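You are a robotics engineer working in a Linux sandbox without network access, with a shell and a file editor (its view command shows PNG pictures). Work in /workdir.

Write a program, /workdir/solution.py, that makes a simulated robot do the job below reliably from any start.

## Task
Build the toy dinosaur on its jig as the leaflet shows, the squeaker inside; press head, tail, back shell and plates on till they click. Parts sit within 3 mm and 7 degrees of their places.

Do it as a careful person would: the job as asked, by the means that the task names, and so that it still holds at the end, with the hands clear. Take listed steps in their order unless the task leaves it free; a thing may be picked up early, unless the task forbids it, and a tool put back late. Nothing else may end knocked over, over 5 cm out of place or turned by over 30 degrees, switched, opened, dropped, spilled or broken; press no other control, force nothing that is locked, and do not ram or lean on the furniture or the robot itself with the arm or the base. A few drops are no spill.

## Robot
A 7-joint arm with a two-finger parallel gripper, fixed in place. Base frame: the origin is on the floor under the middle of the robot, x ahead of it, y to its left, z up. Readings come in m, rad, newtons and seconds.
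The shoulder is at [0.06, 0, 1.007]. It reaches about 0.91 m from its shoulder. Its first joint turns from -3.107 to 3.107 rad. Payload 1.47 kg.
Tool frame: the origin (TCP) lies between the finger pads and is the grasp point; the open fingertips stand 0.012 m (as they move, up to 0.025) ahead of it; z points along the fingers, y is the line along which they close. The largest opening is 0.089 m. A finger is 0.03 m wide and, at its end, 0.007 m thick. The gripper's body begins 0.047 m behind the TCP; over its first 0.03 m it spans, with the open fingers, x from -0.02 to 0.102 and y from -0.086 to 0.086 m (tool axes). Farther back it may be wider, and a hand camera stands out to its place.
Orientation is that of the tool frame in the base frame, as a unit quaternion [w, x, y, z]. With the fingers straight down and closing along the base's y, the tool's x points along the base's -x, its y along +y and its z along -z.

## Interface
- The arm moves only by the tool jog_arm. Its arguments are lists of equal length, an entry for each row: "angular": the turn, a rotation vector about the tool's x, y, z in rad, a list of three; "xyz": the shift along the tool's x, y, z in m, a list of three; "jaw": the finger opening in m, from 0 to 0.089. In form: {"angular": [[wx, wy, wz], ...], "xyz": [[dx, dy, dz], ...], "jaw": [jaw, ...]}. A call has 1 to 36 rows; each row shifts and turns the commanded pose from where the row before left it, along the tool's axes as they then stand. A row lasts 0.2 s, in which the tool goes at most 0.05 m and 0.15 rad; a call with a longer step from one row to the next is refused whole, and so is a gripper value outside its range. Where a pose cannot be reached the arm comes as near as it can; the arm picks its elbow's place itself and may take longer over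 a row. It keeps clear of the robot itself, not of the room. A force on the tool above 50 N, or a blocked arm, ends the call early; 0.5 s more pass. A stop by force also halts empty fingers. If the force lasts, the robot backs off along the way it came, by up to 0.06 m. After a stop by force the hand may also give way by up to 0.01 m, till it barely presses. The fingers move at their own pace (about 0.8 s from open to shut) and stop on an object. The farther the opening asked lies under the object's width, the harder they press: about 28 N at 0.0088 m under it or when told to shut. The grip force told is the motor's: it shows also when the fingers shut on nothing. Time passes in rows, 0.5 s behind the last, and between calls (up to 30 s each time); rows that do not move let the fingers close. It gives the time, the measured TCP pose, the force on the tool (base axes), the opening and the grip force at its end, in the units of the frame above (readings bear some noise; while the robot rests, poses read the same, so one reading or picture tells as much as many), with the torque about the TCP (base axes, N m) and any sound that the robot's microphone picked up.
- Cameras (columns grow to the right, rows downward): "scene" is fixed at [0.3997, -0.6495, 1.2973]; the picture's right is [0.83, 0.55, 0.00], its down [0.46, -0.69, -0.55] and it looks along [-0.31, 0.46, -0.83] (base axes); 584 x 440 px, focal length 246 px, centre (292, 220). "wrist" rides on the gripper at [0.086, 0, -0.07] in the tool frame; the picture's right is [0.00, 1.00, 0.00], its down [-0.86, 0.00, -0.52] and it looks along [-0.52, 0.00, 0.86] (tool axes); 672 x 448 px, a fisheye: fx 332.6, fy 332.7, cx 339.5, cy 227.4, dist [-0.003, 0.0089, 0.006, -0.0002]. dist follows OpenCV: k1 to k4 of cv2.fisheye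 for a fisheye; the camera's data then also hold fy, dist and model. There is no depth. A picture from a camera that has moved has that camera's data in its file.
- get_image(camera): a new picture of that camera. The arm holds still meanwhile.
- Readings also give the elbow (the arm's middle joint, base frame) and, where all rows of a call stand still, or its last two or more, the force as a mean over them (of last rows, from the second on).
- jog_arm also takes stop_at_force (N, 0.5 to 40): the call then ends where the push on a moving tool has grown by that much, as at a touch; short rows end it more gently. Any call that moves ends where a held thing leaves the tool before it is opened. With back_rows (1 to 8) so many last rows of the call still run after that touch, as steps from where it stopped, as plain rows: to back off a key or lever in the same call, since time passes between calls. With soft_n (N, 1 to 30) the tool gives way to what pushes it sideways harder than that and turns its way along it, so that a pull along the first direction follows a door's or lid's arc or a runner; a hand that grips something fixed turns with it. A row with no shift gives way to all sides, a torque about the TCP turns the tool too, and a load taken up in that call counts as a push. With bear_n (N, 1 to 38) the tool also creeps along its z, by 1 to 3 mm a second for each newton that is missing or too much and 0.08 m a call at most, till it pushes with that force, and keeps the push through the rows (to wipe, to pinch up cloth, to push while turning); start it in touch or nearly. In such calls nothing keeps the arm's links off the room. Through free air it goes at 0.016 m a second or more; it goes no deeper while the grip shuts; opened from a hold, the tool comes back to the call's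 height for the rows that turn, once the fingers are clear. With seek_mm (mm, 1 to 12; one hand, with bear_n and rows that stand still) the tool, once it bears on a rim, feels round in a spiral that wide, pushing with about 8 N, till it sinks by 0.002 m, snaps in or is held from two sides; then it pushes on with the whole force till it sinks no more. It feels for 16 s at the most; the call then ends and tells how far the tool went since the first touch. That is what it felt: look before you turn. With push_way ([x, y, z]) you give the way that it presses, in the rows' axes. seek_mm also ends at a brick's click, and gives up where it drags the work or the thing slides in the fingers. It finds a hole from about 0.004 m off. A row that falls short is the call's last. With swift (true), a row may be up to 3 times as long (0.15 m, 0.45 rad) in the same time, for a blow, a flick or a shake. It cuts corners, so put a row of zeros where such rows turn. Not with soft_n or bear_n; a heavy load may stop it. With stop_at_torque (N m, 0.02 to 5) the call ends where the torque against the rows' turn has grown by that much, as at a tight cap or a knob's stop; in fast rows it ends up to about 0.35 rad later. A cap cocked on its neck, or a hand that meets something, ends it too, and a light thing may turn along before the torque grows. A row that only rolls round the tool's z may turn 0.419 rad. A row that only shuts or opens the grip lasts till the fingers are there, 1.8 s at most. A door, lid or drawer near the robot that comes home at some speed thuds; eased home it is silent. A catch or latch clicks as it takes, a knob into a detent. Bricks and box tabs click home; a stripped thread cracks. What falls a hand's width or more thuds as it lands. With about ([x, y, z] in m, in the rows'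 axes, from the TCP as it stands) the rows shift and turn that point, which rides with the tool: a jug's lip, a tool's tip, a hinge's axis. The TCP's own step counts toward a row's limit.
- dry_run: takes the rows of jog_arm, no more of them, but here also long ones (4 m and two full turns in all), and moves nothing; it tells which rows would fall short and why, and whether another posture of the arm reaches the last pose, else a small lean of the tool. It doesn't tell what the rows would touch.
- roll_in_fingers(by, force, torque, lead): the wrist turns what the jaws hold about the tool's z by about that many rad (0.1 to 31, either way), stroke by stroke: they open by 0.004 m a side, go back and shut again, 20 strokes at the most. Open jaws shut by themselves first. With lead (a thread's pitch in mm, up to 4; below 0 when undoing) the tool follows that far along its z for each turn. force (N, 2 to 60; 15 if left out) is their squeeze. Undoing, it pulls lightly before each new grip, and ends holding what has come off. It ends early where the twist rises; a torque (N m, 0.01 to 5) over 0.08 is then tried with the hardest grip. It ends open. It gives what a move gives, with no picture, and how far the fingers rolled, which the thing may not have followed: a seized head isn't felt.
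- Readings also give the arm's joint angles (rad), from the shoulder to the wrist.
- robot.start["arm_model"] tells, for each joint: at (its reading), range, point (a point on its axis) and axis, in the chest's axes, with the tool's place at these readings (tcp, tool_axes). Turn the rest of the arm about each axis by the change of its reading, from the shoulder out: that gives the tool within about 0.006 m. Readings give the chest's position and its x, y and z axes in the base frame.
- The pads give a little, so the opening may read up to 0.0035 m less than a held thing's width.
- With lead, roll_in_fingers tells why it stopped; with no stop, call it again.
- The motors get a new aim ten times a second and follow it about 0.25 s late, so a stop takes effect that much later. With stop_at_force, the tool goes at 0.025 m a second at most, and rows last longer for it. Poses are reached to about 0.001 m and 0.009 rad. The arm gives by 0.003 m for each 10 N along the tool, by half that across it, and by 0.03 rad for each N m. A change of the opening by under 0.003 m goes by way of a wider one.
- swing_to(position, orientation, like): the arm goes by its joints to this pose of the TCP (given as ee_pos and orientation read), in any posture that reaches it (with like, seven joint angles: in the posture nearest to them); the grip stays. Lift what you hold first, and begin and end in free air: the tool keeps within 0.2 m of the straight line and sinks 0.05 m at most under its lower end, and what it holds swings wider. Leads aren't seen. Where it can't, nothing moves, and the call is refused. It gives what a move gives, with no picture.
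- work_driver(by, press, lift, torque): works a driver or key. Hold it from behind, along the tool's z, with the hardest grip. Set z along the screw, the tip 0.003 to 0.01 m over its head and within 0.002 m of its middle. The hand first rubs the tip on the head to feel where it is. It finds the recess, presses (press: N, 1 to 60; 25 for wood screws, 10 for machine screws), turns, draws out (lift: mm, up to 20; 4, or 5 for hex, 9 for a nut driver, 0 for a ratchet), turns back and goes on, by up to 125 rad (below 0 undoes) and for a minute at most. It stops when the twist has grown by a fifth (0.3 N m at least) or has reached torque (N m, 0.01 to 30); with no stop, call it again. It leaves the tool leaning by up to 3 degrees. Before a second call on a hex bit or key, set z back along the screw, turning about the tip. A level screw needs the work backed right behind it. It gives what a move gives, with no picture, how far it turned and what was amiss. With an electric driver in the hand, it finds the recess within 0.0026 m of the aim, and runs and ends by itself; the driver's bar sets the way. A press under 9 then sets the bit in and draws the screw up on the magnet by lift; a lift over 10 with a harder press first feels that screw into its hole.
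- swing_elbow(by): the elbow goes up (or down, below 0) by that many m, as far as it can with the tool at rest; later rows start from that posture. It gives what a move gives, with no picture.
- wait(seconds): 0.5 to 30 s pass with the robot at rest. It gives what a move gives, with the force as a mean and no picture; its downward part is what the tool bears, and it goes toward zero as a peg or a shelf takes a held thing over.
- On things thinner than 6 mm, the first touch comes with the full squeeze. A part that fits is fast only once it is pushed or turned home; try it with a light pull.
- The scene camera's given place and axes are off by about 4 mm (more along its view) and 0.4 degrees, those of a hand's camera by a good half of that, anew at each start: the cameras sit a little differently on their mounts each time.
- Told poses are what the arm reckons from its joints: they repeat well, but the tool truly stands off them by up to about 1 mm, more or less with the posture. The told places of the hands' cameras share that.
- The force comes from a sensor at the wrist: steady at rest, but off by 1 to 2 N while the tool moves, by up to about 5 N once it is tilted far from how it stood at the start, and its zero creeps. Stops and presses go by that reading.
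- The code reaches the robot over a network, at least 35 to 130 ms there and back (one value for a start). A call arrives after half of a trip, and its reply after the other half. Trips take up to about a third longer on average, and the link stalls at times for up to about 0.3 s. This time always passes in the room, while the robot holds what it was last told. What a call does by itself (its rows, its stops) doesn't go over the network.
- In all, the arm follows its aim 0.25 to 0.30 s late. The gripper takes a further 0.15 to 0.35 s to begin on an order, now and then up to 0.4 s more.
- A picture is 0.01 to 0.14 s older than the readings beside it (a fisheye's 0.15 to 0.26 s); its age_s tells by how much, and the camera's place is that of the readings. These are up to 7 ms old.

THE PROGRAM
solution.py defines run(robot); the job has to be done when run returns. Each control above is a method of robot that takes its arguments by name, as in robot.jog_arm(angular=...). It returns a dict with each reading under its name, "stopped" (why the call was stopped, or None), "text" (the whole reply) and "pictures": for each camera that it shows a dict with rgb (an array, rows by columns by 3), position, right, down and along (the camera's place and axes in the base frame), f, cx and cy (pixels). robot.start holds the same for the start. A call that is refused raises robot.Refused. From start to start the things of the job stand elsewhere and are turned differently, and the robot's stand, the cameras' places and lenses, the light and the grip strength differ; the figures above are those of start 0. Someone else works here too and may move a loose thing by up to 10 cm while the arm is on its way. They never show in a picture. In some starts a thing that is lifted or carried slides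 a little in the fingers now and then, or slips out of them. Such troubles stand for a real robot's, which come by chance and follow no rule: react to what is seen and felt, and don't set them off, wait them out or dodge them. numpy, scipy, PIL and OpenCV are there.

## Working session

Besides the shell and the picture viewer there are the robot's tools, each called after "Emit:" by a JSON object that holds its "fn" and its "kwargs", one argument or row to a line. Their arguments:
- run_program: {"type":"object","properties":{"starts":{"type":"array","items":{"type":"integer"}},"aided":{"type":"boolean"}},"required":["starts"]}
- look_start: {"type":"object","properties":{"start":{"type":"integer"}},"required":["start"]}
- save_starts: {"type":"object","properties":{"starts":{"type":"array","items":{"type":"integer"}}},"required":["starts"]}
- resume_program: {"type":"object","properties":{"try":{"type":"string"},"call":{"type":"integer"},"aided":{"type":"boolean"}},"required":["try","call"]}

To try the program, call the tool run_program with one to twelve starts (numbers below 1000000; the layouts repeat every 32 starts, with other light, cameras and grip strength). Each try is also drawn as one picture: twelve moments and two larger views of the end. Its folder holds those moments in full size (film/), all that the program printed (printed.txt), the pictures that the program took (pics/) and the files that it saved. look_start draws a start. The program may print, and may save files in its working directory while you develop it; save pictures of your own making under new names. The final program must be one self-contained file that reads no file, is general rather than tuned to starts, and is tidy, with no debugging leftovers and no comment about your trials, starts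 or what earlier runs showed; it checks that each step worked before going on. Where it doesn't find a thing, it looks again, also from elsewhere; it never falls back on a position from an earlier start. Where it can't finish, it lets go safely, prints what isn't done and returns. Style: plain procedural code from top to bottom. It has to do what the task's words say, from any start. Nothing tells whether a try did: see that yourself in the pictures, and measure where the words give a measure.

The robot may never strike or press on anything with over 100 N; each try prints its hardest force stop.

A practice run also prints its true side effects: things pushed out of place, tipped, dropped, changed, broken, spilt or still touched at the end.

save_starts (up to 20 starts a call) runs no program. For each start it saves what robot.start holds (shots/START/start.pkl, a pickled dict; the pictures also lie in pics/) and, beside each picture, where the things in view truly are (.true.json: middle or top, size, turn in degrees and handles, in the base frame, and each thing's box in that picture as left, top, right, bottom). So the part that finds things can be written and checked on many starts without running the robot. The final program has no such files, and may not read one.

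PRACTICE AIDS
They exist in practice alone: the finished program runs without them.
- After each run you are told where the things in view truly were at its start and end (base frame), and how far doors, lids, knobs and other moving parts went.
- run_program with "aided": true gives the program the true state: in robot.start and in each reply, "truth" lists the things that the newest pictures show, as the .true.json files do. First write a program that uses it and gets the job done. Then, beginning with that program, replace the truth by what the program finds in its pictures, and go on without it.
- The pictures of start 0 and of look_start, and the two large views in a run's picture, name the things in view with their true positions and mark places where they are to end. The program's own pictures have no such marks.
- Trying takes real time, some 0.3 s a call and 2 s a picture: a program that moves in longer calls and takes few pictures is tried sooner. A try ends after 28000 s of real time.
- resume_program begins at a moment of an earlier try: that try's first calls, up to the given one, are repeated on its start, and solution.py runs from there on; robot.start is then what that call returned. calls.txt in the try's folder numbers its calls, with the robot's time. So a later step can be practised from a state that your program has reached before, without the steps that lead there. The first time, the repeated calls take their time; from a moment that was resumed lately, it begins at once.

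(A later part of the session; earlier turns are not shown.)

```bash
cd /workdir && cat src/i_plan.py
```

```text
# ---------------------------------------------------------------- choosing a grip that suits both ends of a move

def clears_own_part(shape, grip):
    """Whether a held part touches the hand with the pads alone."""
    distances = box_distances(carry(grip["in_hand"], shape["skin"][::2]), hand_boxes(grip["width"] + 3 * MM))
    return distances[0].min() > 0 and distances[1:].min() > 2 * MM


def waist(part, x, half):
    """The points of a part's surface (in its own frame) that lie within half of x along it, all in mm."""
    skin = part["shape"]["skin"] / MM
    return skin[np.abs(skin[:, 0] - x) < half]


def level_grips(part):
    """Grips as in GRIPS across a long part that has rolled over: level, or a little aslant where it is narrower that way."""
    rolls, found = roll_of(part["T"]) + np.linspace(-0.4, 0.4, 17), []
    for x in WAISTS.get(part["kind"], ()) if abs(rolls[8]) > 0.4 else ():
        points = waist(part, x, 6)
        widths = np.ptp(points[:, 1:] @ [np.cos(rolls), -np.sin(rolls)], axis=0)
        for k in (8, widths.argmin()) if widths.min() < widths[8] - 3 else (8,):
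            found.append((5 + max(0, widths[k] - widths.min() - 3), 0, -np.degrees(rolls[k]), x,
                          (points[:, 2].min() + points[:, 2].max()) / 2, widths[k], (9, 5, 3)))
    return found


def grips_for(part):
    """All ways to hold a part, the best first and those that missed it later. Each gives the part's pose in the tool's frame."""
    kind, found = part["kind"], []
    for cost, spin, roll, x, z, width, depths in GRIPS[kind] + level_grips(part):
        for flip in (0,) if kind in ROUND + TWO_WAY and not roll else (0, 180):
            for tilt in range(-90, 91, 15):
                axes = Rotation.from_euler("XZY", [roll, spin + flip, tilt], degrees=True).as_matrix() @ downward(0)
                name = (round(cost), x, flip, tilt)
                extra = 0.7 * (tilt / 45) ** 2 + 1.5 * part["history"].count(name)
                for rank, depth in enumerate(depths):
                    for side in (0, 3, -3, 5.5, -5.5, 8, -8, 10, -10, 12, -12):
                        pinch = np.array([side * MM, 0, tip_reach(width * MM) - depth * MM])
                        found.append({"in_hand": pose(pinch - axes.T @ [x * MM, 0, z * MM], axes.T), "width": width * MM, "pinch": pinch,
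                                      "name": name, "style": cost, "cost": cost + extra + 0.5 * rank + 1.5 * (side / 12) ** 2})
    return sorted(found, key=lambda grip: grip["cost"])


def alike_poses(kind, T):
    """The poses in which a part is the same as in this one."""
    if kind in ROUND and lean(T) > 0.05:
        T = pose(T[:3, 3], np.column_stack([np.cross(unit(np.cross(UP, T[:3, 2])), T[:3, 2]), unit(np.cross(UP, T[:3, 2])), T[:3, 2]]))
    count = 24 if kind in ROUND else 2 if kind in TWO_WAY else 1
    return [T @ flat_pose(0, 0, 0, 2 * np.pi * k / count) for k in range(count)]


def site(point, part, held):
    """What the hand and the arm have to keep clear of when they work on a part at a point."""
    return {"cloud": surroundings(point, [part]), "sky": skyline([part] * held), "low_sky": skyline([part], least=0.015),
            "free": not held and not on_toy(part)}


def stance(T, width, margins, least, where, load, dearest):
    """The best way for the arm to come straight down to a tool pose, with the widest opening that has room there."""
    slant = np.arccos(-T[2, 2].clip(-1, 1))
    options = sorted(postures(T), key=posture_cost) if slant < 1.6 and dearest > 0 and floor_room(T, width) > least else []
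    if not options or 0.8 * slant ** 2 + posture_cost(options[0]) > dearest:
        return None
    shut, rooms = clearance(T, width, where["cloud"]), []
    for margin, cost in margins if shut > least else ():
        room = min(clearance(shifted(T, lift * UP), width + 2 * margin, where["cloud"]) for lift in (0, 0.012, 0.035))
        if room > least:
            rooms.append((cost + 3 * ramp(-min(room, shut), -least - 0.004, -least) ** 2, margin))
        if room > least + 0.004:
            break
    for posture in options if rooms else ():
        cost, margin = min(rooms)
        arm = arm_cloud(T, posture["elbow"], posture["wrist"])
        lift = 0.003 - headroom(where["sky"], np.vstack([hand_cloud(width + 2 * margin), load]), T, posture["elbow"], posture["wrist"])
        way_down = (clearance(shifted(T, high * UP), width + 2 * margin, where["cloud"]) for high in np.arange(0.045, lift, 0.012))
        if lift < 0.18 and np.all(arm[:, 2] > where["low_sky"][map_cells(arm)]) and all(room > 2 * MM for room in way_down):
            above = nearest_posture(shifted(T, lift * UP), posture["joints"])
            if above and np.abs(above["joints"] - posture["joints"]).max() < 0.5 + 3 * lift:
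                cost += 0.8 * slant ** 2 + max(posture_cost(posture), posture_cost(above)) + 5 * max(0, lift - 0.08)
                return {"tool": T, "above": shifted(T, lift * UP), "joints": above["joints"], "opening": width + 2 * margin, "cost": cost}
    return None


def swing_cost(a, b):
    """Larger for a long way between two postures, the more so where the forearm has to turn over."""
    return 0.05 * np.abs(b - a).max() + 1.5 * max(0, abs(b[4] - a[4]) - 1.3)


def best_stance(tools, joints, dearest, *details):
    best = None
    for T in sorted(tools, key=lambda T: abs(wrap(heading(T) - bearing(T[:3, 3])))):
        found = stance(T, *details, dearest)
        if found and found["cost"] + swing_cost(joints, found["joints"]) < dearest:
            best = dict(found, cost=found["cost"] + swing_cost(joints, found["joints"]))
            dearest = best["cost"] - 0.15
            if dearest < 0.05:
                break
    return best


def plan_pick(part, grip, where, dearest):
    """The best stance for picking a part up. One that is free to turn also comes into line between pads that are askew."""
    margins, up, best = ((7 * MM, 0), (4.5 * MM, 0.5), (3 * MM, 1.5)), part["T"][2, :3], None
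    askew = [(0, [(0, 0, 0)], margins)]
    if part["kind"] in PLATES and floor_under(part["T"][None, :3, 3])[0] < part["T"][2, 3] + 5 * MM:
        if lean(part["T"]) < 0.2 and grip["style"] == 0:
            askew += [(2.5, [(0, 0, 0.25), (0, 0, -0.25)], margins[:1]),
                      (5, [(roll, 0, yaw) for roll in (0.2, -0.2) for yaw in (0.25, -0.25)], margins[:1])]
        elif lean(part["T"]) > 1:
            askew += [(cost, [up * yaw, -up * yaw], margins[:1]) for cost, yaw in ((3, 0.2), (7, 0.4))]
    elif part["kind"] in WAISTS and where["free"]:
        askew += [(cost, [up * yaw, -up * yaw], ((margin * MM, 0),)) for cost, yaw, margin in ((6, 0.3, 10), (9, 0.55, 14.5))]
    pinch = pose(carry(inverse(grip["in_hand"]), grip["pinch"]))
    for cost, turns, margins in askew:
        tools = [part["T"] @ pinch @ pose(R=turn(by)) @ inverse(part["T"] @ pinch) @ T @ inverse(grip["in_hand"])
                 for T in alike_poses(part["kind"], part["T"]) for by in turns]
        found = best_stance(tools, state["joints"], dearest - cost, grip["width"], margins, 0.8 * MM, where, np.zeros((0, 3)))
        if found:
            dearest = found["cost"] + cost
            best = dict(found, cost=dearest)
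    return best


def plan_place(part, grip, goals, where, joints, dearest):
    """The best stance for setting a part that is held so at one of the goals."""
    load, best = carry(grip["in_hand"], part["shape"]["skin"][::4]), None
    in_socket = carry(goals[0], part["shape"]["skin"])[:, 2].min() > state["table_height"] + 5 * MM
    for high, cost in LET_GO.get(part["kind"], ((0, 0),)) if in_socket else LET_GO_ON_TABLE:
        tools = [shifted(T, UP * high * MM) @ inverse(grip["in_hand"]) for goal in goals for T in alike_poses(part["kind"], goal)]
        found = best_stance(tools, joints, dearest - cost, grip["width"], ((4 * MM, 0), (2 * MM, 0.3)), -0.3 * MM, where, load)
        if found:
            dearest = found["cost"] + cost
            best = dict(found, cost=dearest, goal=shifted(found["tool"] @ grip["in_hand"], -UP * high * MM))
    return best


def plan_move(part, goals, dearest, picks, styles=np.inf):
    """The cheapest grip with which the part can be both picked up and set at one of the goals; None if there is none.

    picks keeps the stances for picking the part up from one call to the next.
    """
    source, target, best = site(middle_of(part), part, False), site(goals[0][:3, 3], part, True), None
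    for number, grip in enumerate(grips_for(part)):
        left = dearest - grip["cost"]
        if left < 0.3:
            break
        if grip["style"] <= styles:
            if number not in picks:
                picks[number] = clears_own_part(part["shape"], grip) and plan_pick(part, grip, source, 14)
            pick = picks[number]
            place = pick and plan_place(part, grip, goals, target, pick["joints"], left - pick["cost"])
            if place:
                dearest = grip["cost"] + pick["cost"] + place["cost"]
                best = {"grip": grip, "pick": pick, "place": place, "cost": dearest}
    return best


def free_spots(part):
    """Three places on the table in easy reach, with room round them, to set a part down; the best first."""
    heights, grid = skyline([part], least=0.015) - state["table_height"], map_points(z=state["table_height"])
    room, elbow_room = (cv2.distanceTransform(free.astype(np.uint8), cv2.DIST_L2, 5) * CELL
                        for free in ((heights < 0.016) & on_table(grid), heights < 0.15))
    out, spots = np.linalg.norm((grid - state["shoulder"])[..., :2], axis=2), []
    liking = (np.minimum(room - part["shape"]["radius"], 0.08) + 0.3 * np.minimum(elbow_room, 0.2) - 0.2 * np.abs(out - 0.48)
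              - 0.6 * (np.abs(out - 0.52) - 0.1).clip(0) - 0.03 * np.linalg.norm(grid - middle_of(part), axis=2) - (room < 0.03))
    for _ in range(3):
        spots.append(grid.reshape(-1, 3)[liking.argmax()])
        liking[np.linalg.norm(grid - spots[-1], axis=2) < 0.14] = -9
    return spots


def set_down(part, R, spot):
    """The poses in which a part that is turned by R rests on a spot, facing all ways."""
    return [resting(part["shape"], turn(UP * yaw) @ R, spot, spot[2]) for yaw in np.radians(np.arange(0, 360, 30))]


def stopovers(part, spot):
    """Ways to put a part down so as to grip it anew: a name, what is then left to pay, the poses, and what bears it."""
    kind, shape, found = part["kind"], part["shape"], []
    for board in things("board") if kind in PLATES else ():
        for slot in (board["T"] @ pose(np.array([x, RAIL_Y, 8]) * MM) for fits, x, _ in RAIL_SLOTS if fits == kind):
            if not any(np.linalg.norm((middle_of(other) - slot[:3, 3])[:2]) < 0.015 for other in things(*PLATES)):
                found.append(("slot", 4 + 100 * max(0, np.linalg.norm((slot[:3, 3] - state["shoulder"])[:2]) - 0.69), [slot], [board]))
    found.append(("upright", 14 if kind in PLATES else 3.5, set_down(part, np.eye(3), spot)[:1 if kind in ROUND else 12], []))
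    lying = [("lying", 7 if kind in ROUND else 12, turn([0, -np.pi / 2, 0]) @ turn(UP * np.pi / 2))] if kind in ROUND + PLATES else []
    for name, left, R in lying + ([("edge", 6, turn([0, np.radians(-PLATE_EDGE), 0]))] if kind in PLATES else []):
        found.append((name, left, [resting(shape, turn(UP * (bearing(spot) + aside)) @ R, spot, spot[2]) for aside in (0, -0.6, 0.6)], []))
    if kind in ("belly", "back") and abs(roll_of(part["T"])) > 0.4:
        for left, tipped in ((5, (0, 0.5, 0)), (7, (0, 0.9, 0)), (8, (0.5, 0, 0))):
            found.append(("tipped", left, set_down(part, turn(tipped), spot) + set_down(part, turn(np.negative(tipped)), spot), []))
    yaws = bearing(spot) - heading(part["T"]) + np.array([0, -0.5, 0.5, np.pi, np.pi - 0.5, np.pi + 0.5])
    return found + [("as it is", 16, [resting(shape, turn(UP * yaw) @ part["T"][:3, :3], spot, spot[2]) for yaw in yaws], [])]


def touching(top, tilt, at):
    """The tool poses, facing all ways, in which the shut fingertips touch a place from above with this spot of theirs (mm)."""
    turns = [turn(UP * (heading(top) + yaw)) @ turn([0, -tilt, 0]) @ downward(0) for yaw in np.radians(np.arange(0, 360, 30))]
    return [pose(top[:3, 3] - R @ [at[0] * MM, at[1] * MM, tip_reach(0)], R) for R in turns]


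def hindrances(part, where):
    """The surface points that a part could run into as it slides along its floor."""
    return cKDTree(where["cloud"][where["cloud"][:, 2] > skin_of(part)[:, 2].min() + 2.5 * MM, :3])


def stroke_stance(tools, stroke, least, where):
    """The stance for the first of these poses from which the shut fingertips are free to make a stroke."""
    for tool in tools:
        stances = [stance(T, 0, ((0, 0),), least, where, np.zeros((0, 3)), 4.5) for T in (tool, shifted(tool, stroke))]
        if all(stances):
            return dict(stances[0], stroke=stroke)
    return None


def plan_roll(part):
    """A stance and a level stroke with which the shut fingertips roll a head or a tail back toward its foot."""
    T, points = part["T"], carry(part["T"], waist(part, WAISTS[part["kind"]][0], 7) * MM)
    top, where = np.append(points.mean(0)[:2], points[:, 2].max()), site(middle_of(part), part, False)
    across = unit(np.cross(UP, T[:3, 0]))
    for way in (way for way in (across, -across) if way @ T[:3, 2] < 0.35 and where["free"]):
        rolled = np.vstack([skin_of(part) + far * way for far in (0.01, 0.02)])
        if np.ptp(floor_under(rolled)) == 0 and hindrances(part, where).query(rolled)[0].min() > 3 * MM:
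            turns = [(turn(way * tilt) @ downward(np.arctan2(way[1], way[0]) + yaw), tilt)
                     for tilt in (0, 0.35, -0.35) for yaw in (0, np.pi)]
            tools = [pose(top - 11 * MM * way - R[:, 2] * (tip_reach(0) + 7 * MM * abs(tilt)), R) for R, tilt in turns]
            found = stroke_stance(tools, STROKE * way, 2 * MM, where)
            if found:
                return found
    return None


def plan_drag(part):
    """A stance and a level stroke with which the shut fingertips draw a part away from what hems it in."""
    def room(by):
        return others.query(skin[::4] + by, distance_upper_bound=0.05)[0].clip(0, 0.05).mean()

    skin, middle, where = skin_of(part), middle_of(part), site(middle_of(part), part, False)
    others, crest, floor = hindrances(part, where), skin[skin[:, 2] > skin[:, 2].max() - 1.5 * MM], floor_under(middle[None])[0]
    strokes = [turn(UP * yaw)[:, 0] * STROKE * share for yaw in np.radians(np.arange(0, 360, 30)) for share in (1, 0.6)]
    for stroke in sorted(strokes, key=room, reverse=True) if skin[:, 2].min() < floor + 3 * MM else ():
        swept = np.vstack([skin + share * stroke for share in (0.5, 1)])
        if room(stroke) > room(0) + 3 * MM and floor_under(middle[None] + 1.2 * stroke)[0] == floor and others.query(swept)[0].min() > MM:
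            for top in (crest.mean(0), (crest.mean(0) + 2 * crest[np.argmax(crest @ stroke)]) / 3):
                tools = [tool for tilt, side in TOUCHES for tool in touching(pose(top), tilt, (side, 0))]
                found = stroke_stance(tools, stroke, MM, where)
                if found:
                    return found
    return None


def plan_step(part, goals):
    """The next move for a part: straight to a goal, or to a stopover where it has no goal yet, none in easy reach, or lies on the toy."""
    picks = {}
    best = None if on_toy(part) or not goals else plan_move(part, goals, 16, picks, styles=3)
    for rank, spot in enumerate(free_spots(part)):
        for name, left, poses, bearers in stopovers(part, spot) if not best or best["cost"] > (18 if rank else 4.5) else ():
            left += 8 * part["history"].count(name) + rank + 30 * (name == "as it is" and np.linalg.norm(spot - middle_of(part)) < 0.07)
            move = plan_move(part, poses, (best["cost"] if best else 45) - left, picks)
            if move:
                best = dict(move, cost=move["cost"] + left, bearers=bearers, stop=name)
    return best


def plan_for(part, goals):
    """What to do next with a part: roll it back, carry it, or first draw it out where it is hard to get at."""
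    may_stroke = part["history"][-3:] != ("stroke",) * 3
    roll = may_stroke and part["kind"] in ON_POSTS and abs(roll_of(part["T"])) > 0.8 and plan_roll(part)
    if roll:
        return roll
    step = plan_step(part, goals)
    hard = not step or step["grip"]["cost"] + step["pick"]["cost"] > 9 and (part["failures"] > 0 or over_jig(middle_of(part)))
    return may_stroke and hard and plan_drag(part) or step


def plan_press(part):
    """A stance for pressing on a part's top with the shut fingertips."""
    top, where = part["T"] @ pose(UP * SOCKETS[part["kind"]][2] * MM), site(middle_of(part), part, False)
    for dearest, least in ((2.5, 0), (4, -MM), (12, -MM)):
        for tilt, side in TOUCHES[:7]:
            tools = touching(top, tilt, (side, 3 * (part["kind"] in PLATES)))
            found = best_stance(tools, state["joints"], dearest, 0, ((0, 0),), least, where, np.zeros((0, 3)))
            if found:
                return found
    return None
```

```bash
cd /workdir && cat src/z_run.py
```

```text
# ---------------------------------------------------------------- the job

def set_up(robot):
    note(robot.start)
    picture = robot.start["pictures"]["wrist"]
    state.update(robot=robot, jaw=WIDE_OPEN, mount_fix=np.eye(4), mat=mat_colour(picture["rgb"]), calibrated=False,
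                 shapes=build_shapes(), things=[], held=None, last_seen=None, last_views=[], lost_at=None, upset=False,
                 arm={name: np.array(value) for name, value in robot.start["arm_model"].items()},
                 chest=np.array(robot.start["chest position"]), mount=inverse(state["tool"]) @ told_camera(picture))
    state["shoulder"] = state["chest"] + state["arm"]["point"][0]
    state["table_height"] = state["shoulder"][2] - SHOULDER_HEIGHT
    state["places"] = [{"step": step, "kind": kind, "on": bearer, "offset": flat_pose(x * MM, y * MM, z * MM, np.radians(yaw)),
                        "part": None, "failures": 0} for step, kind, bearer, x, y, z, yaw in PLACES]


def survey():
    """Finds the table, what stands on it and which way the jig points, and corrects the camera on the jig."""
    for _ in range(3):
        views = first_look()
        if not views:
            break
        find_big_things(views)
        near = []
        for tilts in ((0,), (0,), (0,), (0.6, -0.4, 0.35)) if things("jig") else ():
            near += filter(None, [look_at(things("jig")[0]["T"][:3, 3], near, 0.22, tilts)])
        if len(near) > 1 and calibrate(near):
            for view in views + near:
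                view["open"] = open_pixels(view)
            jig = things("jig")[0]
            jig["T"] = right_way_round("jig", jig["T"], near)[0]
            for thing in things("tray", "board", "leaflet"):
                thing["T"] = fit_flat(thing["kind"], thing["T"], views)[0]
            find_parts(views, state["table"][:3, 3], 0.72, False)
            return True
        state["mount_fix"] = np.eye(4)
    return False


def searches(kind):
    """Ever wider ways to look for a part that isn't where it was; each turn of the loop does one."""
    set_jaw(WIDE_OPEN)
    yield find_parts(overview(travel), state["table"][:3, 3], 0.72, False)
    for x, y in ((0, 0.07), (0.09, 0.03), (0, -0.07), (-0.09, -0.03)):
        yield inspect(carry(things("jig")[0]["T"], [x, y, 0.025]), kind, 0.1)
    depth, width = state["table_size"] - 0.13
    for x in np.linspace(-depth, depth, 3):
        for y in np.linspace(-width, width, 5):
            yield inspect(carry(state["table"], [x, y, 0.015]), kind, 0.17)


def promise(thing, kind):
    """How much a loose thing is worth going to for a part of this kind; one that lies on the jig comes first."""
    near_jig = thing["quality"] > 0.6 and over_jig(middle_of(thing))
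    return (thing["likeness"].get(kind, 0) + (thing["kind"] == kind) * (0.3 + 0.8 * near_jig) + 0.1 * (thing is state["last_seen"])
            + (0.2 if thing["sure"] else -0.1 * thing["looks"]) - 0.25 * thing["failures"])


def find(kind):
    """A loose part of this kind, just seen from close by; None if there is none to be found."""
    wider, least, colour = searches(kind), 0.55, state["shapes"][kind]["colour"]
    for _ in range(70):
        if state["lost_at"] is not None:
            point, state["lost_at"] = state["lost_at"], None
            inspect(point, kind, 0.16)
            state["last_seen"] = None
        likely = [thing for thing in loose(*PARTS_BY_COLOUR[colour]) if not thing["sure"] and thing["looks"] == 0
                  or thing["kind"] == kind and (thing["looks"] < 2 or thing["fitted"] and thing["quality"] > least)]
        if not likely:
            if next(wider, False) is False:
                if least == 0:
                    break
                least = 0
            continue
        part = max(likely, key=lambda thing: promise(thing, kind))
        if part is state["last_seen"] and part["kind"] == kind and (part["sure"] or part["looks"] > 1):
            return part
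        point, known = middle_of(part), part["sure"] or not part["fitted"] and part["quality"] > 0.55
        part["fitted"] = False
        seen = inspect(point, kind)
        if seen is None or np.linalg.norm(middle_of(seen) - point) > 0.03:
            part["looks"] += 1
            state["lost_at"] = point if known else None
    return None


def bearers_of(place):
    """What a place is on, with the parts already built beside it."""
    beside = [other["part"] for other in state["places"] if other["on"] == place["on"] and other["part"] and other is not place]
    return [thing for thing in toy() if thing["kind"] == place["on"]] + beside


def borne(place):
    return any(thing["kind"] == place["on"] for thing in toy())


def goal_of(place):
    return bearers_of(place)[0]["T"] @ place["offset"]


def filled(*kinds):
    return [place for place in state["places"] if place["part"] and (not kinds or place["kind"] in kinds)]


def all_clicked():
    return state["clicks"] >= len(filled(*CLICKING))


def look_over(point, bearers, screens):
    """Two pictures of a point on the toy. The toy's pose is corrected by what they show of the bearers."""
    set_jaw(WIDE_OPEN)
    views = []
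    for _ in range(2):
        views += filter(None, [look_at(point, views, 0.18)])
    motion = locate(bearers, views, screens)
    for thing in toy() if motion is not None else ():
        thing["T"] = motion @ thing["T"]
    return views


def colour_shown(shape, T, views, screens):
    """The share of a part's outline that has the part's colour just inside it."""
    inside = [np.zeros(1)]
    for view in views:
        line = contour(shape, T, view, screens)
        inside.append(sample(view["maps"][shape["colour"]], line["uv"] - 3 * line["normal"])[line["outline"]])
    return np.concatenate(inside).mean()


def sits(part, place, views):
    """How a part sits: "home", "near" enough to be pressed home, or "away". Its pose is brought up to date."""
    kind, shape, goal = part["kind"], part["shape"], goal_of(place)
    screens, sway, found = members(thing for thing in toy() if thing is not part), 0.002 / shape["radius"], []
    for high in (0, 3, 7):
        start = shifted(goal, UP * high * MM)
        motion, quality = fit([(shape, start)], views, [0.002] * 3 + [sway] * 3, widths=(5, 3, 2, 1.5, 1, 1), screens=screens)
        found.append((quality - 0.01 * high, motion @ start))
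    quality, T = max(found, key=lambda match: match[0])
    off = (carry(T, shape["middle"]) - carry(goal, shape["middle"])) / MM
    askew = lean(inverse(goal) @ T) if kind in ROUND else np.linalg.norm(turn_vector(inverse(goal) @ T))
    slack = 2 if kind in CLICKING else 1
    if (quality < 0.45 or np.linalg.norm(off[:2]) > 2.5 * slack or abs(off[2]) > 9 or askew > 0.2 * slack
            or colour_shown(shape, T, views, screens) < 0.3 or kind in MARKS and mark_seen(kind, T, views) < -0.5 and not part["built"]):
        return "away"
    part["T"] = flat_pose(*T[:3, 3], heading(T))
    return "home" if np.linalg.norm(off) < 2.3 and askew < 0.09 else "near"


def check(place):
    """Looks at a part in its place and presses it where it isn't home. One that is elsewhere counts as loose again."""
    part = place["part"]
    for presses in range(3):
        verdict = sits(part, place, look_over(middle_of(part), bearers_of(place), members([part])))
        if verdict == "home" or verdict == "near" and part["kind"] in CLICKING and all_clicked():
            return
        if verdict == "away" and presses:
            break
        if verdict == "near" and presses < 2:
            press(part)
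    place.update(part=None, failures=place["failures"] + 1)
    part.update(built=False, sure=False, fitted=False, looks=0)
    state["lost_at"] = middle_of(part)


def occupy(place, part):
    """Counts a part as built in, presses it till it clicks and checks it. Parts that rode along on it keep their places."""
    place["part"], part["built"] = part, True
    for rider in filled():
        if rider["step"] > place["step"] and borne(rider):
            rider["part"]["T"] = goal_of(rider)
    if part["kind"] in CLICKING and not all_clicked():
        press(part)
    check(place)


def look_over_toy():
    jig, top = things("jig")[0], max(thing["T"][2, 3] for thing in toy())
    return look_over(np.append(jig["T"][:2, 3], top + 0.015), [jig], [])


def after_fall(kind):
    """Looks whether a part has fallen onto the toy, or even into its place."""
    views = look_over_toy()
    for place in [place for place in state["places"] if place["kind"] == kind and place["part"] is None and borne(place)]:
        part = new_thing(kind, goal_of(place))
        if sits(part, place, views) != "away":
            state["things"].append(part)
            state["lost_at"] = None
            return occupy(place, part)
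    if any(part["kind"] == kind and part["sure"] and over_jig(middle_of(part))
           for part in find_parts(views, middle_of(things("jig")[0]), 0.13, True, kind)):
        state["lost_at"] = None


def review(step):
    """Checks all that can be seen of the toy as far as it is built, since one part may have disturbed another."""
    views, state["upset"] = look_over_toy(), False
    for place in filled():
        shown = place["step"] <= step and borne(place) and not filled(COVERED_BY.get(place["kind"]))
        if shown and sits(place["part"], place, views) != "home":
            check(place)
    for place in filled(*CLICKING)[::-1]:
        if place["step"] == step and not all_clicked():
            press(place["part"])


def move(part, plan, bearers):
    """Carries a part as planned. Tells whether it got there; the hand is empty afterward in any case."""
    state.update(last_seen=None, upset=on_toy(part))
    if pick_up(part, plan["grip"], plan["pick"]) and deliver(part, plan["place"], bearers):
        if "stop" in plan:
            part.update(history=part["history"] + (plan["stop"],), failures=-1, looks=0)
        return True
    part["failures"] += 1
    if state["held"]:
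        state["upset"] = True
        if not give_up(part):
            after_fall(part["kind"])
    return False


def make_room(place):
    """Sets aside the plates that would be out of reach once a head or a tail hangs over them."""
    def shaded(part):
        return shade.query(skin_of(part)[:, :2])[0].min() < 18 * MM

    shade = cKDTree(carry(goal_of(place), state["shapes"][place["kind"]]["skin"])[:, :2])
    for point, kind in [(middle_of(part), part["kind"]) for part in loose(*PLATES) if shaded(part)]:
        for _ in range(3):
            part = inspect(point, kind)
            plan = part and shaded(part) and plan_step(part, [])
            if not plan or move(part, plan, plan["bearers"]):
                break


def fill(places):
    """Makes one move toward filling one of these places, which all take the same kind of part."""
    part = find(places[0]["kind"])
    if part and state["upset"] and not on_toy(part):
        return review(places[0]["step"])
    plan = part and plan_for(part, [goal_of(place) for place in places])
    if plan and "stroke" in plan:
        places[0]["failures"] += 0.25
        return stroke_over(part, plan)
    state.update(last_seen=None, clicks=min(state["clicks"], len(filled(*CLICKING))))
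    if not plan:
        places[0]["failures"] += 1 if part else MOST_FAILURES
        if part:
            part["failures"] += 1
            state["things"] = things(but=[thing for thing in loose() if over_jig(middle_of(thing)) and thing is not part])
        return
    place = min(places, key=lambda place: np.linalg.norm(goal_of(place)[:3, 3] - plan["place"]["goal"][:3, 3]))
    if not move(part, plan, plan.get("bearers", bearers_of(place))):
        place["failures"] += 1
    elif "stop" in plan:
        place["failures"] += 0.25
    else:
        occupy(place, part)


def build():
    """Fills the places in the leaflet's order. The toy is reviewed after each step of several parts."""
    for _ in range(MOST_MOVES):
        empty = [place for place in state["places"] if place["part"] is None]
        if not empty or empty[0]["failures"] >= MOST_FAILURES:
            return
        places = [place for place in state["places"] if place["step"] == empty[0]["step"]]
        try:
            if empty[0]["kind"] in ON_POSTS:
                make_room(empty[0])
            fill([place for place in empty if place is empty[0] or place["kind"] == empty[0]["kind"] == "leg"])
            if (len(places) > 1 or state["upset"]) and all(place["part"] for place in places):
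                review(empty[0]["step"])
        except state["robot"].Refused:
            empty[0]["failures"] += 1
            if state["held"]:
                give_up(state["held"])


def run(robot):
    set_up(robot)
    if not survey():
        print("Not done: the jig was not found.")
        return
    build()
    set_jaw(WIDE_OPEN)
    travel(*overlook(bearing(state["tool"][:3, 3]), 0.5))
    missing = [place["kind"] for place in state["places"] if place["part"] is None]
    if missing:
        print("Not done, not in place:", ", ".join(missing))
    elif not all_clicked():
        print("All parts are in place, but not every click was heard.")
    else:
        print("The dinosaur is built.")
```

```bash
cd /workdir && cat src/d_arm.py src/e_room.py src/f_motion.py
```

```text
# ---------------------------------------------------------------- the arm's and the hand's shape

def tip_reach(gap):
    """How far the fingertips stand ahead of the TCP at this opening."""
    return np.sqrt(0.055 ** 2 - (gap / 2 - 0.009) ** 2) - 0.0297


def hand_boxes(gap, grow=0.0):
    """Boxes (lowest and highest corner, tool frame) round the half of the hand with y above 0."""
    y, z = gap / 2 / MM, tip_reach(gap) / MM
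    boxes = np.array([
        [(-15, y, z - 40), (15, y + 7, z)],
        [(-11, y + 7, z - 42), (11, y + 14, z - 7)],
        [(-15, y + 2, z - 56), (15, y + 19, z - 38)],
        [(-11, y + 12, z - 70), (11, y + 35, z - 47)],
        [(-15, min(y + 2, y / 2 + 8), -60), (15, max(y + 14, 26), z - 50)],
        [(-20, -1, -77), (20, 52, -47)],
        [(-52, -1, -105), (31, 54, -77)],
        [(-59, -1, -150), (39, 54, -105)],
        [(-14, 40, -100), (14, y + 42, z - 55)],
        [(70, -1, -102), (114, 18, -60)],
        [(30, -1, -140), (100, 8, -85)],
        [(-71, -1, -300), (47, 58, -150)]]) * MM
    return boxes + grow * np.array([[-1], [1]])


def arm_at(joints):
    """The tool's pose, the elbow and the wrist for these joint angles."""
    model = state["arm"]
    T, places = pose(state["chest"]), []
    for angle, point, axis in zip(joints - model["at"], model["point"], model["axis"]):
        places.append(carry(T, point))
        R = turn(unit(axis) * angle)
        T = T @ pose(point - R @ point, R)
    return T @ pose(model["tcp"], model["tool_axes"].T), places[3], places[5]


def postures(T):
    """The elbow-up postures that reach a tool pose, each as joint angles, elbow, wrist and the reach to spare."""
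    x, y, z = T[:3, :3].T
    angles = np.arange(-3.05, 3.06, 0.1)

    def solve(roll):
        offset = np.cos(roll)[:, None] * x - np.sin(roll)[:, None] * y
        wrist = T[:3, 3] - HAND_LENGTH * z - WRIST_OFFSET * offset - state["shoulder"]
        span = np.linalg.norm(wrist, axis=1)
        climb, out = np.arcsin(wrist[:, 2] / span), unit(wrist * [1, 1, 0])
        upper = climb + np.arccos(np.clip((UPPER_ARM ** 2 + span ** 2 - FOREARM ** 2) / (2 * UPPER_ARM * span), -1, 1))
        fore = climb - np.arccos(np.clip((FOREARM ** 2 + span ** 2 - UPPER_ARM ** 2) / (2 * FOREARM * span), -1, 1)) - FOREARM_BEND
        return wrist, span, out, upper, fore, np.cos(fore)[:, None] * out + np.sin(fore)[:, None] * UP, offset

    *_, forearm, offset = solve(angles)
    skew = np.einsum("ij,ij->i", forearm, np.cross(z, offset))
    at = np.flatnonzero(skew[:-1] * skew[1:] < 0)
    rolls = angles[at] + 0.1 * skew[at] / (skew[at] - skew[at + 1])
    found = []
    for roll, wrist, span, out, upper, fore, forearm, offset in zip(rolls, *solve(rolls)):
        level, hinge = np.cross(UP, out), np.cross(offset, z)
        lift = np.pi / 2 - upper - UPPER_ARM_BEND
        joints = np.array([np.arctan2(out[1], out[0]), lift, 0, np.pi / 2 - lift - fore,
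                           np.arctan2(np.cross(level, hinge) @ forearm, level @ hinge),
                           np.arctan2(forearm @ offset, forearm @ z), roll])
        low, high = state["arm"]["range"].T
        if span < UPPER_ARM + FOREARM and np.all((joints > low + 0.05) & (joints < high - 0.05)):
            elbow = state["shoulder"] + UPPER_ARM * (np.cos(upper) * out + np.sin(upper) * UP)
            found.append({"joints": joints, "elbow": elbow, "wrist": wrist + state["shoulder"], "spare": UPPER_ARM + FOREARM - span})
    return found


# ---------------------------------------------------------------- the room: what is where, and what is free

def new_thing(kind, T, quality=1.0):
    return {"kind": kind, "shape": state["shapes"][kind], "T": T, "quality": quality, "built": False, "sure": False,
            "likeness": {kind: quality}, "fitted": False, "looks": 0, "failures": 0, "history": ()}


def things(*kinds, but=()):
    return [thing for thing in state["things"]
            if (not kinds or thing["kind"] in kinds) and not any(thing is other for other in but)]


def loose(*kinds):
    return [thing for thing in things(*kinds) if not thing["built"] and thing["kind"] not in FOOTPRINTS]


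def toy():
    """The jig and all that is built on it."""
    return [thing for thing in things() if thing["built"] or thing["kind"] == "jig"]


def built():
    return [thing for thing in things() if thing["built"]]


def skin_of(thing):
    return carry(thing["T"], thing["shape"]["skin"])


def on_toy(part):
    """Whether a loose part touches one that is built in, or lies over the jig's rings."""
    rings = carry(things("jig")[0]["T"], [(x * MM, y * MM, 20 * MM) for x, y in LEG_SPOTS])
    skin = cKDTree(skin_of(part))
    return skin.query(rings)[0].min() < 16 * MM or any(skin.query(skin_of(thing))[0].min() < 3 * MM for thing in built())


def quality_of(thing):
    return thing["quality"]


def members(group):
    return [(thing["shape"], thing["T"]) for thing in group]


def middle_of(thing):
    return carry(thing["T"], thing["shape"]["middle"])


def floor_under(points):
    """The height of the flat top (table, jig, tray or board) under each point."""
    heights = np.full(len(points), state["table_height"])
    for thing in things(*FLAT_TOPS):
        local = carry(inverse(thing["T"]), points) / MM
        for a, b, y, top in FLAT_TOPS[thing["kind"]]:
            inside = (np.abs(local[:, 0]) < a) & (np.abs(local[:, 1] - y) < b)
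            heights[inside] = np.maximum(heights[inside], thing["T"][2, 3] + top * MM)
    return heights


def over_jig(points):
    a, b = FLAT_TOPS["jig"][0][:2]
    return np.all(np.abs(carry(inverse(things("jig")[0]["T"]), points)[..., :2]) < np.array([a, b]) * MM, -1)


def beyond_table(points):
    """How far each point lies past the table's far edge or its sides, where walls may stand."""
    local = carry(inverse(state["table"]), points)
    return np.maximum(local[:, 0] - state["table_size"][0], np.abs(local[:, 1]) - state["table_size"][1])


def map_points(cell=CELL, count=MAP_CELLS, middle=(0, 0), z=0.0):
    steps = (np.arange(count) - count / 2 + 0.5) * cell
    x, y = np.meshgrid(steps + middle[0], steps + middle[1], indexing="ij")
    return np.dstack([x, y, np.full_like(x, z)])


def map_cells(points):
    return tuple(np.clip(points[:, :2] / CELL + MAP_CELLS / 2, 0, MAP_CELLS - 1).astype(int).T)


def height_map(group):
    heights = np.zeros((MAP_CELLS, MAP_CELLS), np.float32)
    for points in map(skin_of, group):
        np.maximum.at(heights, map_cells(points), points[:, 2].astype(np.float32))
    return heights


def skyline(but=(), least=TRAVEL_HEIGHT):
    """A map of the heights that the arm has to stay above while it travels."""
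    heights = np.maximum(state["walls"], height_map(things(but=but))).clip(state["table_height"] + least - 0.015)
    return cv2.dilate(heights, cv2.getStructuringElement(cv2.MORPH_ELLIPSE, (7, 7))) + 0.015


def hand_cloud(gap):
    """Points all over the hand, in the tool frame."""
    steps = [[np.linspace(a, b, int((b - a) / 0.025) + 2) for a, b in zip(low, high)] for low, high in hand_boxes(gap)]
    points = np.vstack([np.stack(np.meshgrid(*along), -1).reshape(-1, 3) for along in steps])
    return np.vstack([points, points * [1, -1, 1]])


def arm_cloud(T, elbow, wrist):
    """Points round the forearm and the wrist."""
    spine = np.vstack([np.linspace(elbow, wrist, 10), np.linspace(wrist, T[:3, 3] - HAND_LENGTH * T[:3, 2], 3)])
    rays = unit(np.array([(x, y, z) for x in (-1, 0, 1) for y in (-1, 0, 1) for z in (-1, 0)], float))
    return (spine[:, None] + 0.065 * rays).reshape(-1, 3)


def headroom(sky, cloud, T, elbow, wrist):
    """How far the hand's points and the arm stay above the skyline."""
    points = np.vstack([carry(T, cloud), arm_cloud(T, elbow, wrist)])
    return np.min(points[:, 2] - sky[map_cells(points)])


def surroundings(point, but=()):
    """The surface points of all things near a point, each with the extra distance to keep from it."""
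    clouds = [np.zeros((0, 4))]
    for thing in things(but=but):
        if thing["quality"] > 0.45 and np.linalg.norm(middle_of(thing) - point) < thing["shape"]["radius"] + 0.35:
            points, extra = skin_of(thing), KEEP_OFF.get(thing["kind"], 0) * (thing["built"] or thing["kind"] in FOOTPRINTS)
            clouds.append(np.column_stack([points, np.full(len(points), extra * MM)]))
    cloud = np.vstack(clouds)
    low = (cloud[:, 2] < point[2] - 0.06) | ((cloud[:, 2] < point[2]) & (np.linalg.norm(cloud[:, :3] - point, axis=1) > 0.2))
    return cloud[~low]


def box_distances(points, boxes):
    """Signed distances (boxes by points) of tool-frame points from the hand's boxes and their mirror images."""
    points = np.column_stack([points[:, 0], np.abs(points[:, 1]), points[:, 2]]).astype(np.float32)
    outside = np.maximum(boxes[:, :1].astype(np.float32) - points, points - boxes[:, 1:].astype(np.float32))
    return np.linalg.norm(np.maximum(outside, 0), axis=2) + np.minimum(outside.max(2), 0)


def floor_room(T, gap):
    """How far the hand stays above the flat tops; the parts behind the fingers count as larger."""
    corners = hand_boxes(gap)[:, np.array(list(np.ndindex(2, 2, 2))), [0, 1, 2]].reshape(-1, 3)
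    corners = carry(T, np.vstack([corners, corners * [1, -1, 1]]))
    return np.min((corners[:, 2] - floor_under(corners)).reshape(2, -1, 8) - FLOOR_SLACK[:, None])


def clearance(T, gap, cloud):
    """The least distance between the hand and its surroundings."""
    boxes, least, local = hand_boxes(gap), floor_room(T, gap), carry(inverse(T), cloud[:, :3])
    for group in (slice(0, 3), slice(3, None)):
        low, high = boxes[group, 0].min(0) - 0.015, boxes[group, 1].max(0) + 0.015
        near = np.all((local < high) & (local > [low[0], -high[1], low[2]]), 1)
        if near.any():
            least = min(least, np.min(box_distances(local[near], boxes[group]) - HAND_SLACK[group, None] - cloud[near, 3]))
    return least


# ---------------------------------------------------------------- moving

def note(reply):
    """Keeps what a reply tells of the arm, and counts the catches that snap shut or pop open."""
    if "orientation" in reply:
        w, x, y, z = reply["orientation"]
        state["tool"] = pose(reply["ee_pos"], Rotation.from_quat([x, y, z, w]).as_matrix())
        state["gap"], state["joints"] = reply["finger_gap"], np.array(reply["joint angles"])
    heard = str(reply.get("heard"))
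    state["clicks"] = state.get("clicks", 0) + heard.count("snap") - heard.count("pop")
    return reply


def between(a, b, share):
    return pose(a[:3, 3] + share * (b[:3, 3] - a[:3, 3]), a[:3, :3] @ turn(share * turn_vector(inverse(a) @ b)))


def jog(poses, **options):
    """Leads the tool through these poses, a row for each."""
    steps = [inverse(a) @ b for a, b in zip([state["tool"]] + poses, poses)]
    return note(state["robot"].jog_arm(angular=[turn_vector(step).tolist() for step in steps],
                                       xyz=[step[:3, 3].tolist() for step in steps],
                                       jaw=[float(state["jaw"])] * len(steps), **options))


def slide(T, stride=0.025, rest=0, **options):
    """Takes the tool straight to a pose, at most a stride in each row."""
    start = state["tool"]
    far, wide = np.linalg.norm(T[:3, 3] - start[:3, 3]), np.linalg.norm(turn_vector(inverse(start) @ T))
    rows = int(np.clip(np.ceil(max(far / stride, wide / 0.08)), 1, 36 - rest))
    return jog([between(start, T, (i + 1) / rows) for i in range(rows)] + [T] * rest, **options)


def set_jaw(opening):
    opening = np.clip(opening, 0, WIDE_OPEN)
    if opening != state["jaw"]:
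        state["jaw"] = opening
        jog([state["tool"]])


def push_down(depth, force):
    """Lowers the tool slowly. Tells whether it met that much force on the way."""
    return bool(slide(shifted(state["tool"], -UP * depth), stride=0.003, stop_at_force=force)["stopped"])


def swing(T, joints):
    """Goes to a pose by the joints or, where the robot refuses that, by rows along the same way."""
    x, y, z, w = Rotation.from_matrix(T[:3, :3]).as_quat().tolist()
    try:
        reply = note(state["robot"].swing_to(position=T[:3, 3].tolist(), orientation=[w, x, y, z], like=joints.tolist()))
    except state["robot"].Refused:
        rows = int(np.abs(joints - state["joints"]).sum() / 0.04) + 2
        way = [arm_at(passing)[0] for passing in np.linspace(state["joints"], joints, rows)[1:]] + [T]
        for piece in (way[first:first + 36] for first in range(0, len(way), 36)):
            reply = jog(piece)
            if reply["stopped"] or miss(piece[-1]) > 0.01:
                break
    return not reply["stopped"] and miss(T) < 0.004


def miss(T):
    """How far the tool is from a pose, a radian counting as 0.1 m."""
    return np.linalg.norm(state["tool"][:3, 3] - T[:3, 3]) + 0.1 * np.linalg.norm(turn_vector(inverse(state["tool"]) @ T))


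def take_view():
    note(state["robot"].wait(seconds=0.5))
    picture = note(state["robot"].get_image(camera="wrist"))["pictures"]["wrist"]
    return make_view(picture, state["tool"], state["gap"])


def downward(azimuth):
    """The tool's axes with the fingers straight down and the camera toward this azimuth."""
    return turn(UP * azimuth) @ np.diag([1.0, -1.0, -1.0])


def bearing(point):
    return np.arctan2(point[1] - state["shoulder"][1], point[0] - state["shoulder"][0])


def aimed_at(point, distance, R):
    """The tool pose with these axes whose camera looks at the point from this far."""
    camera = pose(R=R) @ state["mount"]
    return pose(point - distance * camera[:3, 2] - camera[:3, 3], R)


def posture_cost(posture):
    """Larger for postures near full reach, near a joint's end or with the wrist straight or over."""
    joints = posture["joints"]
    return (2 * ramp(-posture["spare"], -0.02, -0.002) + 2 * ramp(abs(joints[6]), 2.5, 3.0)
            + 2 * ramp(-abs(joints[5]), -0.35, -0.1) * ramp(abs(np.sin(joints[4])), 0.05, 0.3) + ramp(abs(joints[4]), 1.2, 2.5)
            + ramp(-joints[1], 0.55, 0.9) + 5 * ramp(joints[3], 2.7, 2.95))


def nearest_posture(T, joints):
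    return min(postures(T), key=lambda posture: np.abs(posture["joints"] - joints).sum(), default=None)


def carried_cloud():
    cloud, held = hand_cloud(state["gap"]), state["held"]
    return cloud if held is None else np.vstack([cloud, carry(held["in_hand"], held["shape"]["skin"][::4])])


def way_is_free(sky, cloud, a, b):
    for joints in np.linspace(a, b, int(np.abs(b - a).max() / 0.04) + 2):
        T, elbow, wrist = arm_at(joints)
        if headroom(sky, cloud, T, elbow, wrist) < -0.003 or np.linalg.norm((T[:3, 3] - state["shoulder"])[:2]) < 0.17:
            return False
    return True


def route(sky, cloud, start, goal):
    """The lowest free way from one posture to another, as the postures to pass; None if there is none."""
    def raised(joints, lift, reach):
        T = arm_at(joints)[0]
        out = (T[:3, 3] - state["shoulder"]) * [1, 1, 0]
        for inward in np.linalg.norm(out) - min(reach, np.linalg.norm(out)) + np.array([0, 0.02, 0.05, 0.1]):
            posture = nearest_posture(shifted(T, lift * UP - inward * unit(out)), joints)
            if posture:
                return posture["joints"]
        return joints

    if way_is_free(sky, cloud, start, goal):
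        return [goal]
    for lift, reach in ((0.03, 1), (0.06, 1), (0.05, 0.6), (0.1, 1), (0.1, 0.5), (0.16, 1), (0.16, 0.42), (0.3, 0.4)):
        a, b = raised(start, lift, reach), raised(goal, lift, reach)
        for stops in ([a, goal], [b, goal], [a, b, goal]):
            if all(way_is_free(sky, cloud, *leg) for leg in zip([start] + stops, stops)):
                return stops
    return None


def rise():
    """Takes the hand straight up into free air and, if it is close to a wall, away from that."""
    sky, cloud, (T, elbow, wrist) = skyline(but=[state["held"]]), carried_cloud(), arm_at(state["joints"])
    inward = unit((state["table"][:3, 3] - T[:3, 3]) * [1, 1, 0])
    for away in np.outer((0, 0.01, 0.02, 0.04, 0.07), inward):
        lack = -headroom(sky, cloud, shifted(T, away), elbow + away, wrist + away)
        if lack < 0.5:
            break
    if 0.002 < lack < 0.5:
        slide(shifted(state["tool"], UP * min(lack + 0.004, 0.15)))
    if away.any():
        slide(shifted(state["tool"], away))


def travel(T, joints):
    """Takes the tool through free air to a pose in a given posture. Tells whether it got there."""
    rise()
    sky, cloud = skyline(but=[state["held"]]), carried_cloud()
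    for _ in range(3):
        stops = route(sky, cloud, state["joints"], joints) or route(cv2.erode(sky, np.ones((3, 3))), cloud, state["joints"], joints)
        if stops or abs(state["joints"][2]) < 0.3:
            break
        slide(shifted(state["tool"], UP * 0.06))
    for stop in stops or []:
        pieces = int(np.abs(stop - state["joints"])[:6].max() / 1.1) + 1
        for passing in np.linspace(state["joints"], stop, pieces + 1)[1:]:
            if not swing(T if np.allclose(passing, joints) else arm_at(passing)[0], passing):
                return False
    return stops is not None


def screened(point, eye, group):
    return any(hidden(point[None], eye, carry(thing["T"], thing["shape"]["triangles"]))[0] for thing in group)


def look_at(point, earlier=(), distance=0.2, tilts=(0, 0.35, 0.7, 0.95), azimuth=None):
    """Takes a picture of a point from a free place nearby, from another side than the earlier views saw it."""
    sky, cloud, out = skyline(but=[state["held"]]), carried_cloud(), bearing(point)
    screens = things("leaflet") + (built() if height_map(built())[map_cells(point[None])][0] == 0 else [])
    options = []
    for tilt in tilts:
        for side in out + 0.5 * np.arange(-5, 6):
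            R = turn(tilt * np.array([np.sin(out), -np.cos(out), 0])) @ downward(side)
            along = R @ state["mount"][:3, 2]
            alike = sum(6 * ramp(-np.arccos(np.clip(along @ unit(point - camera_of(view)[:3, 3]), -1, 1)), -0.6, 0) for view in earlier)
            aside = 0 if azimuth is None else 2 * abs(wrap(side - azimuth))
            for farther in (0, 0.04, 0.09) if along[2] < -0.6 else ():
                T = aimed_at(point, distance + farther, R)
                options += [(alike + aside + 2 * abs(tilt) + 30 * farther + posture_cost(posture)
                             + 0.4 * np.abs(posture["joints"] - state["joints"]).max(), T, posture) for posture in postures(T)]
    tries = 0
    for _, T, posture in sorted(options, key=lambda option: option[0]):
        eye = carry(T, state["mount"][:3, 3])
        if headroom(sky, cloud, T, posture["elbow"], posture["wrist"]) > 0 and not screened(point, eye, screens):
            if travel(T, posture["joints"]):
                return take_view()
            tries += 1
            if tries == 6:
                break
    return None
```

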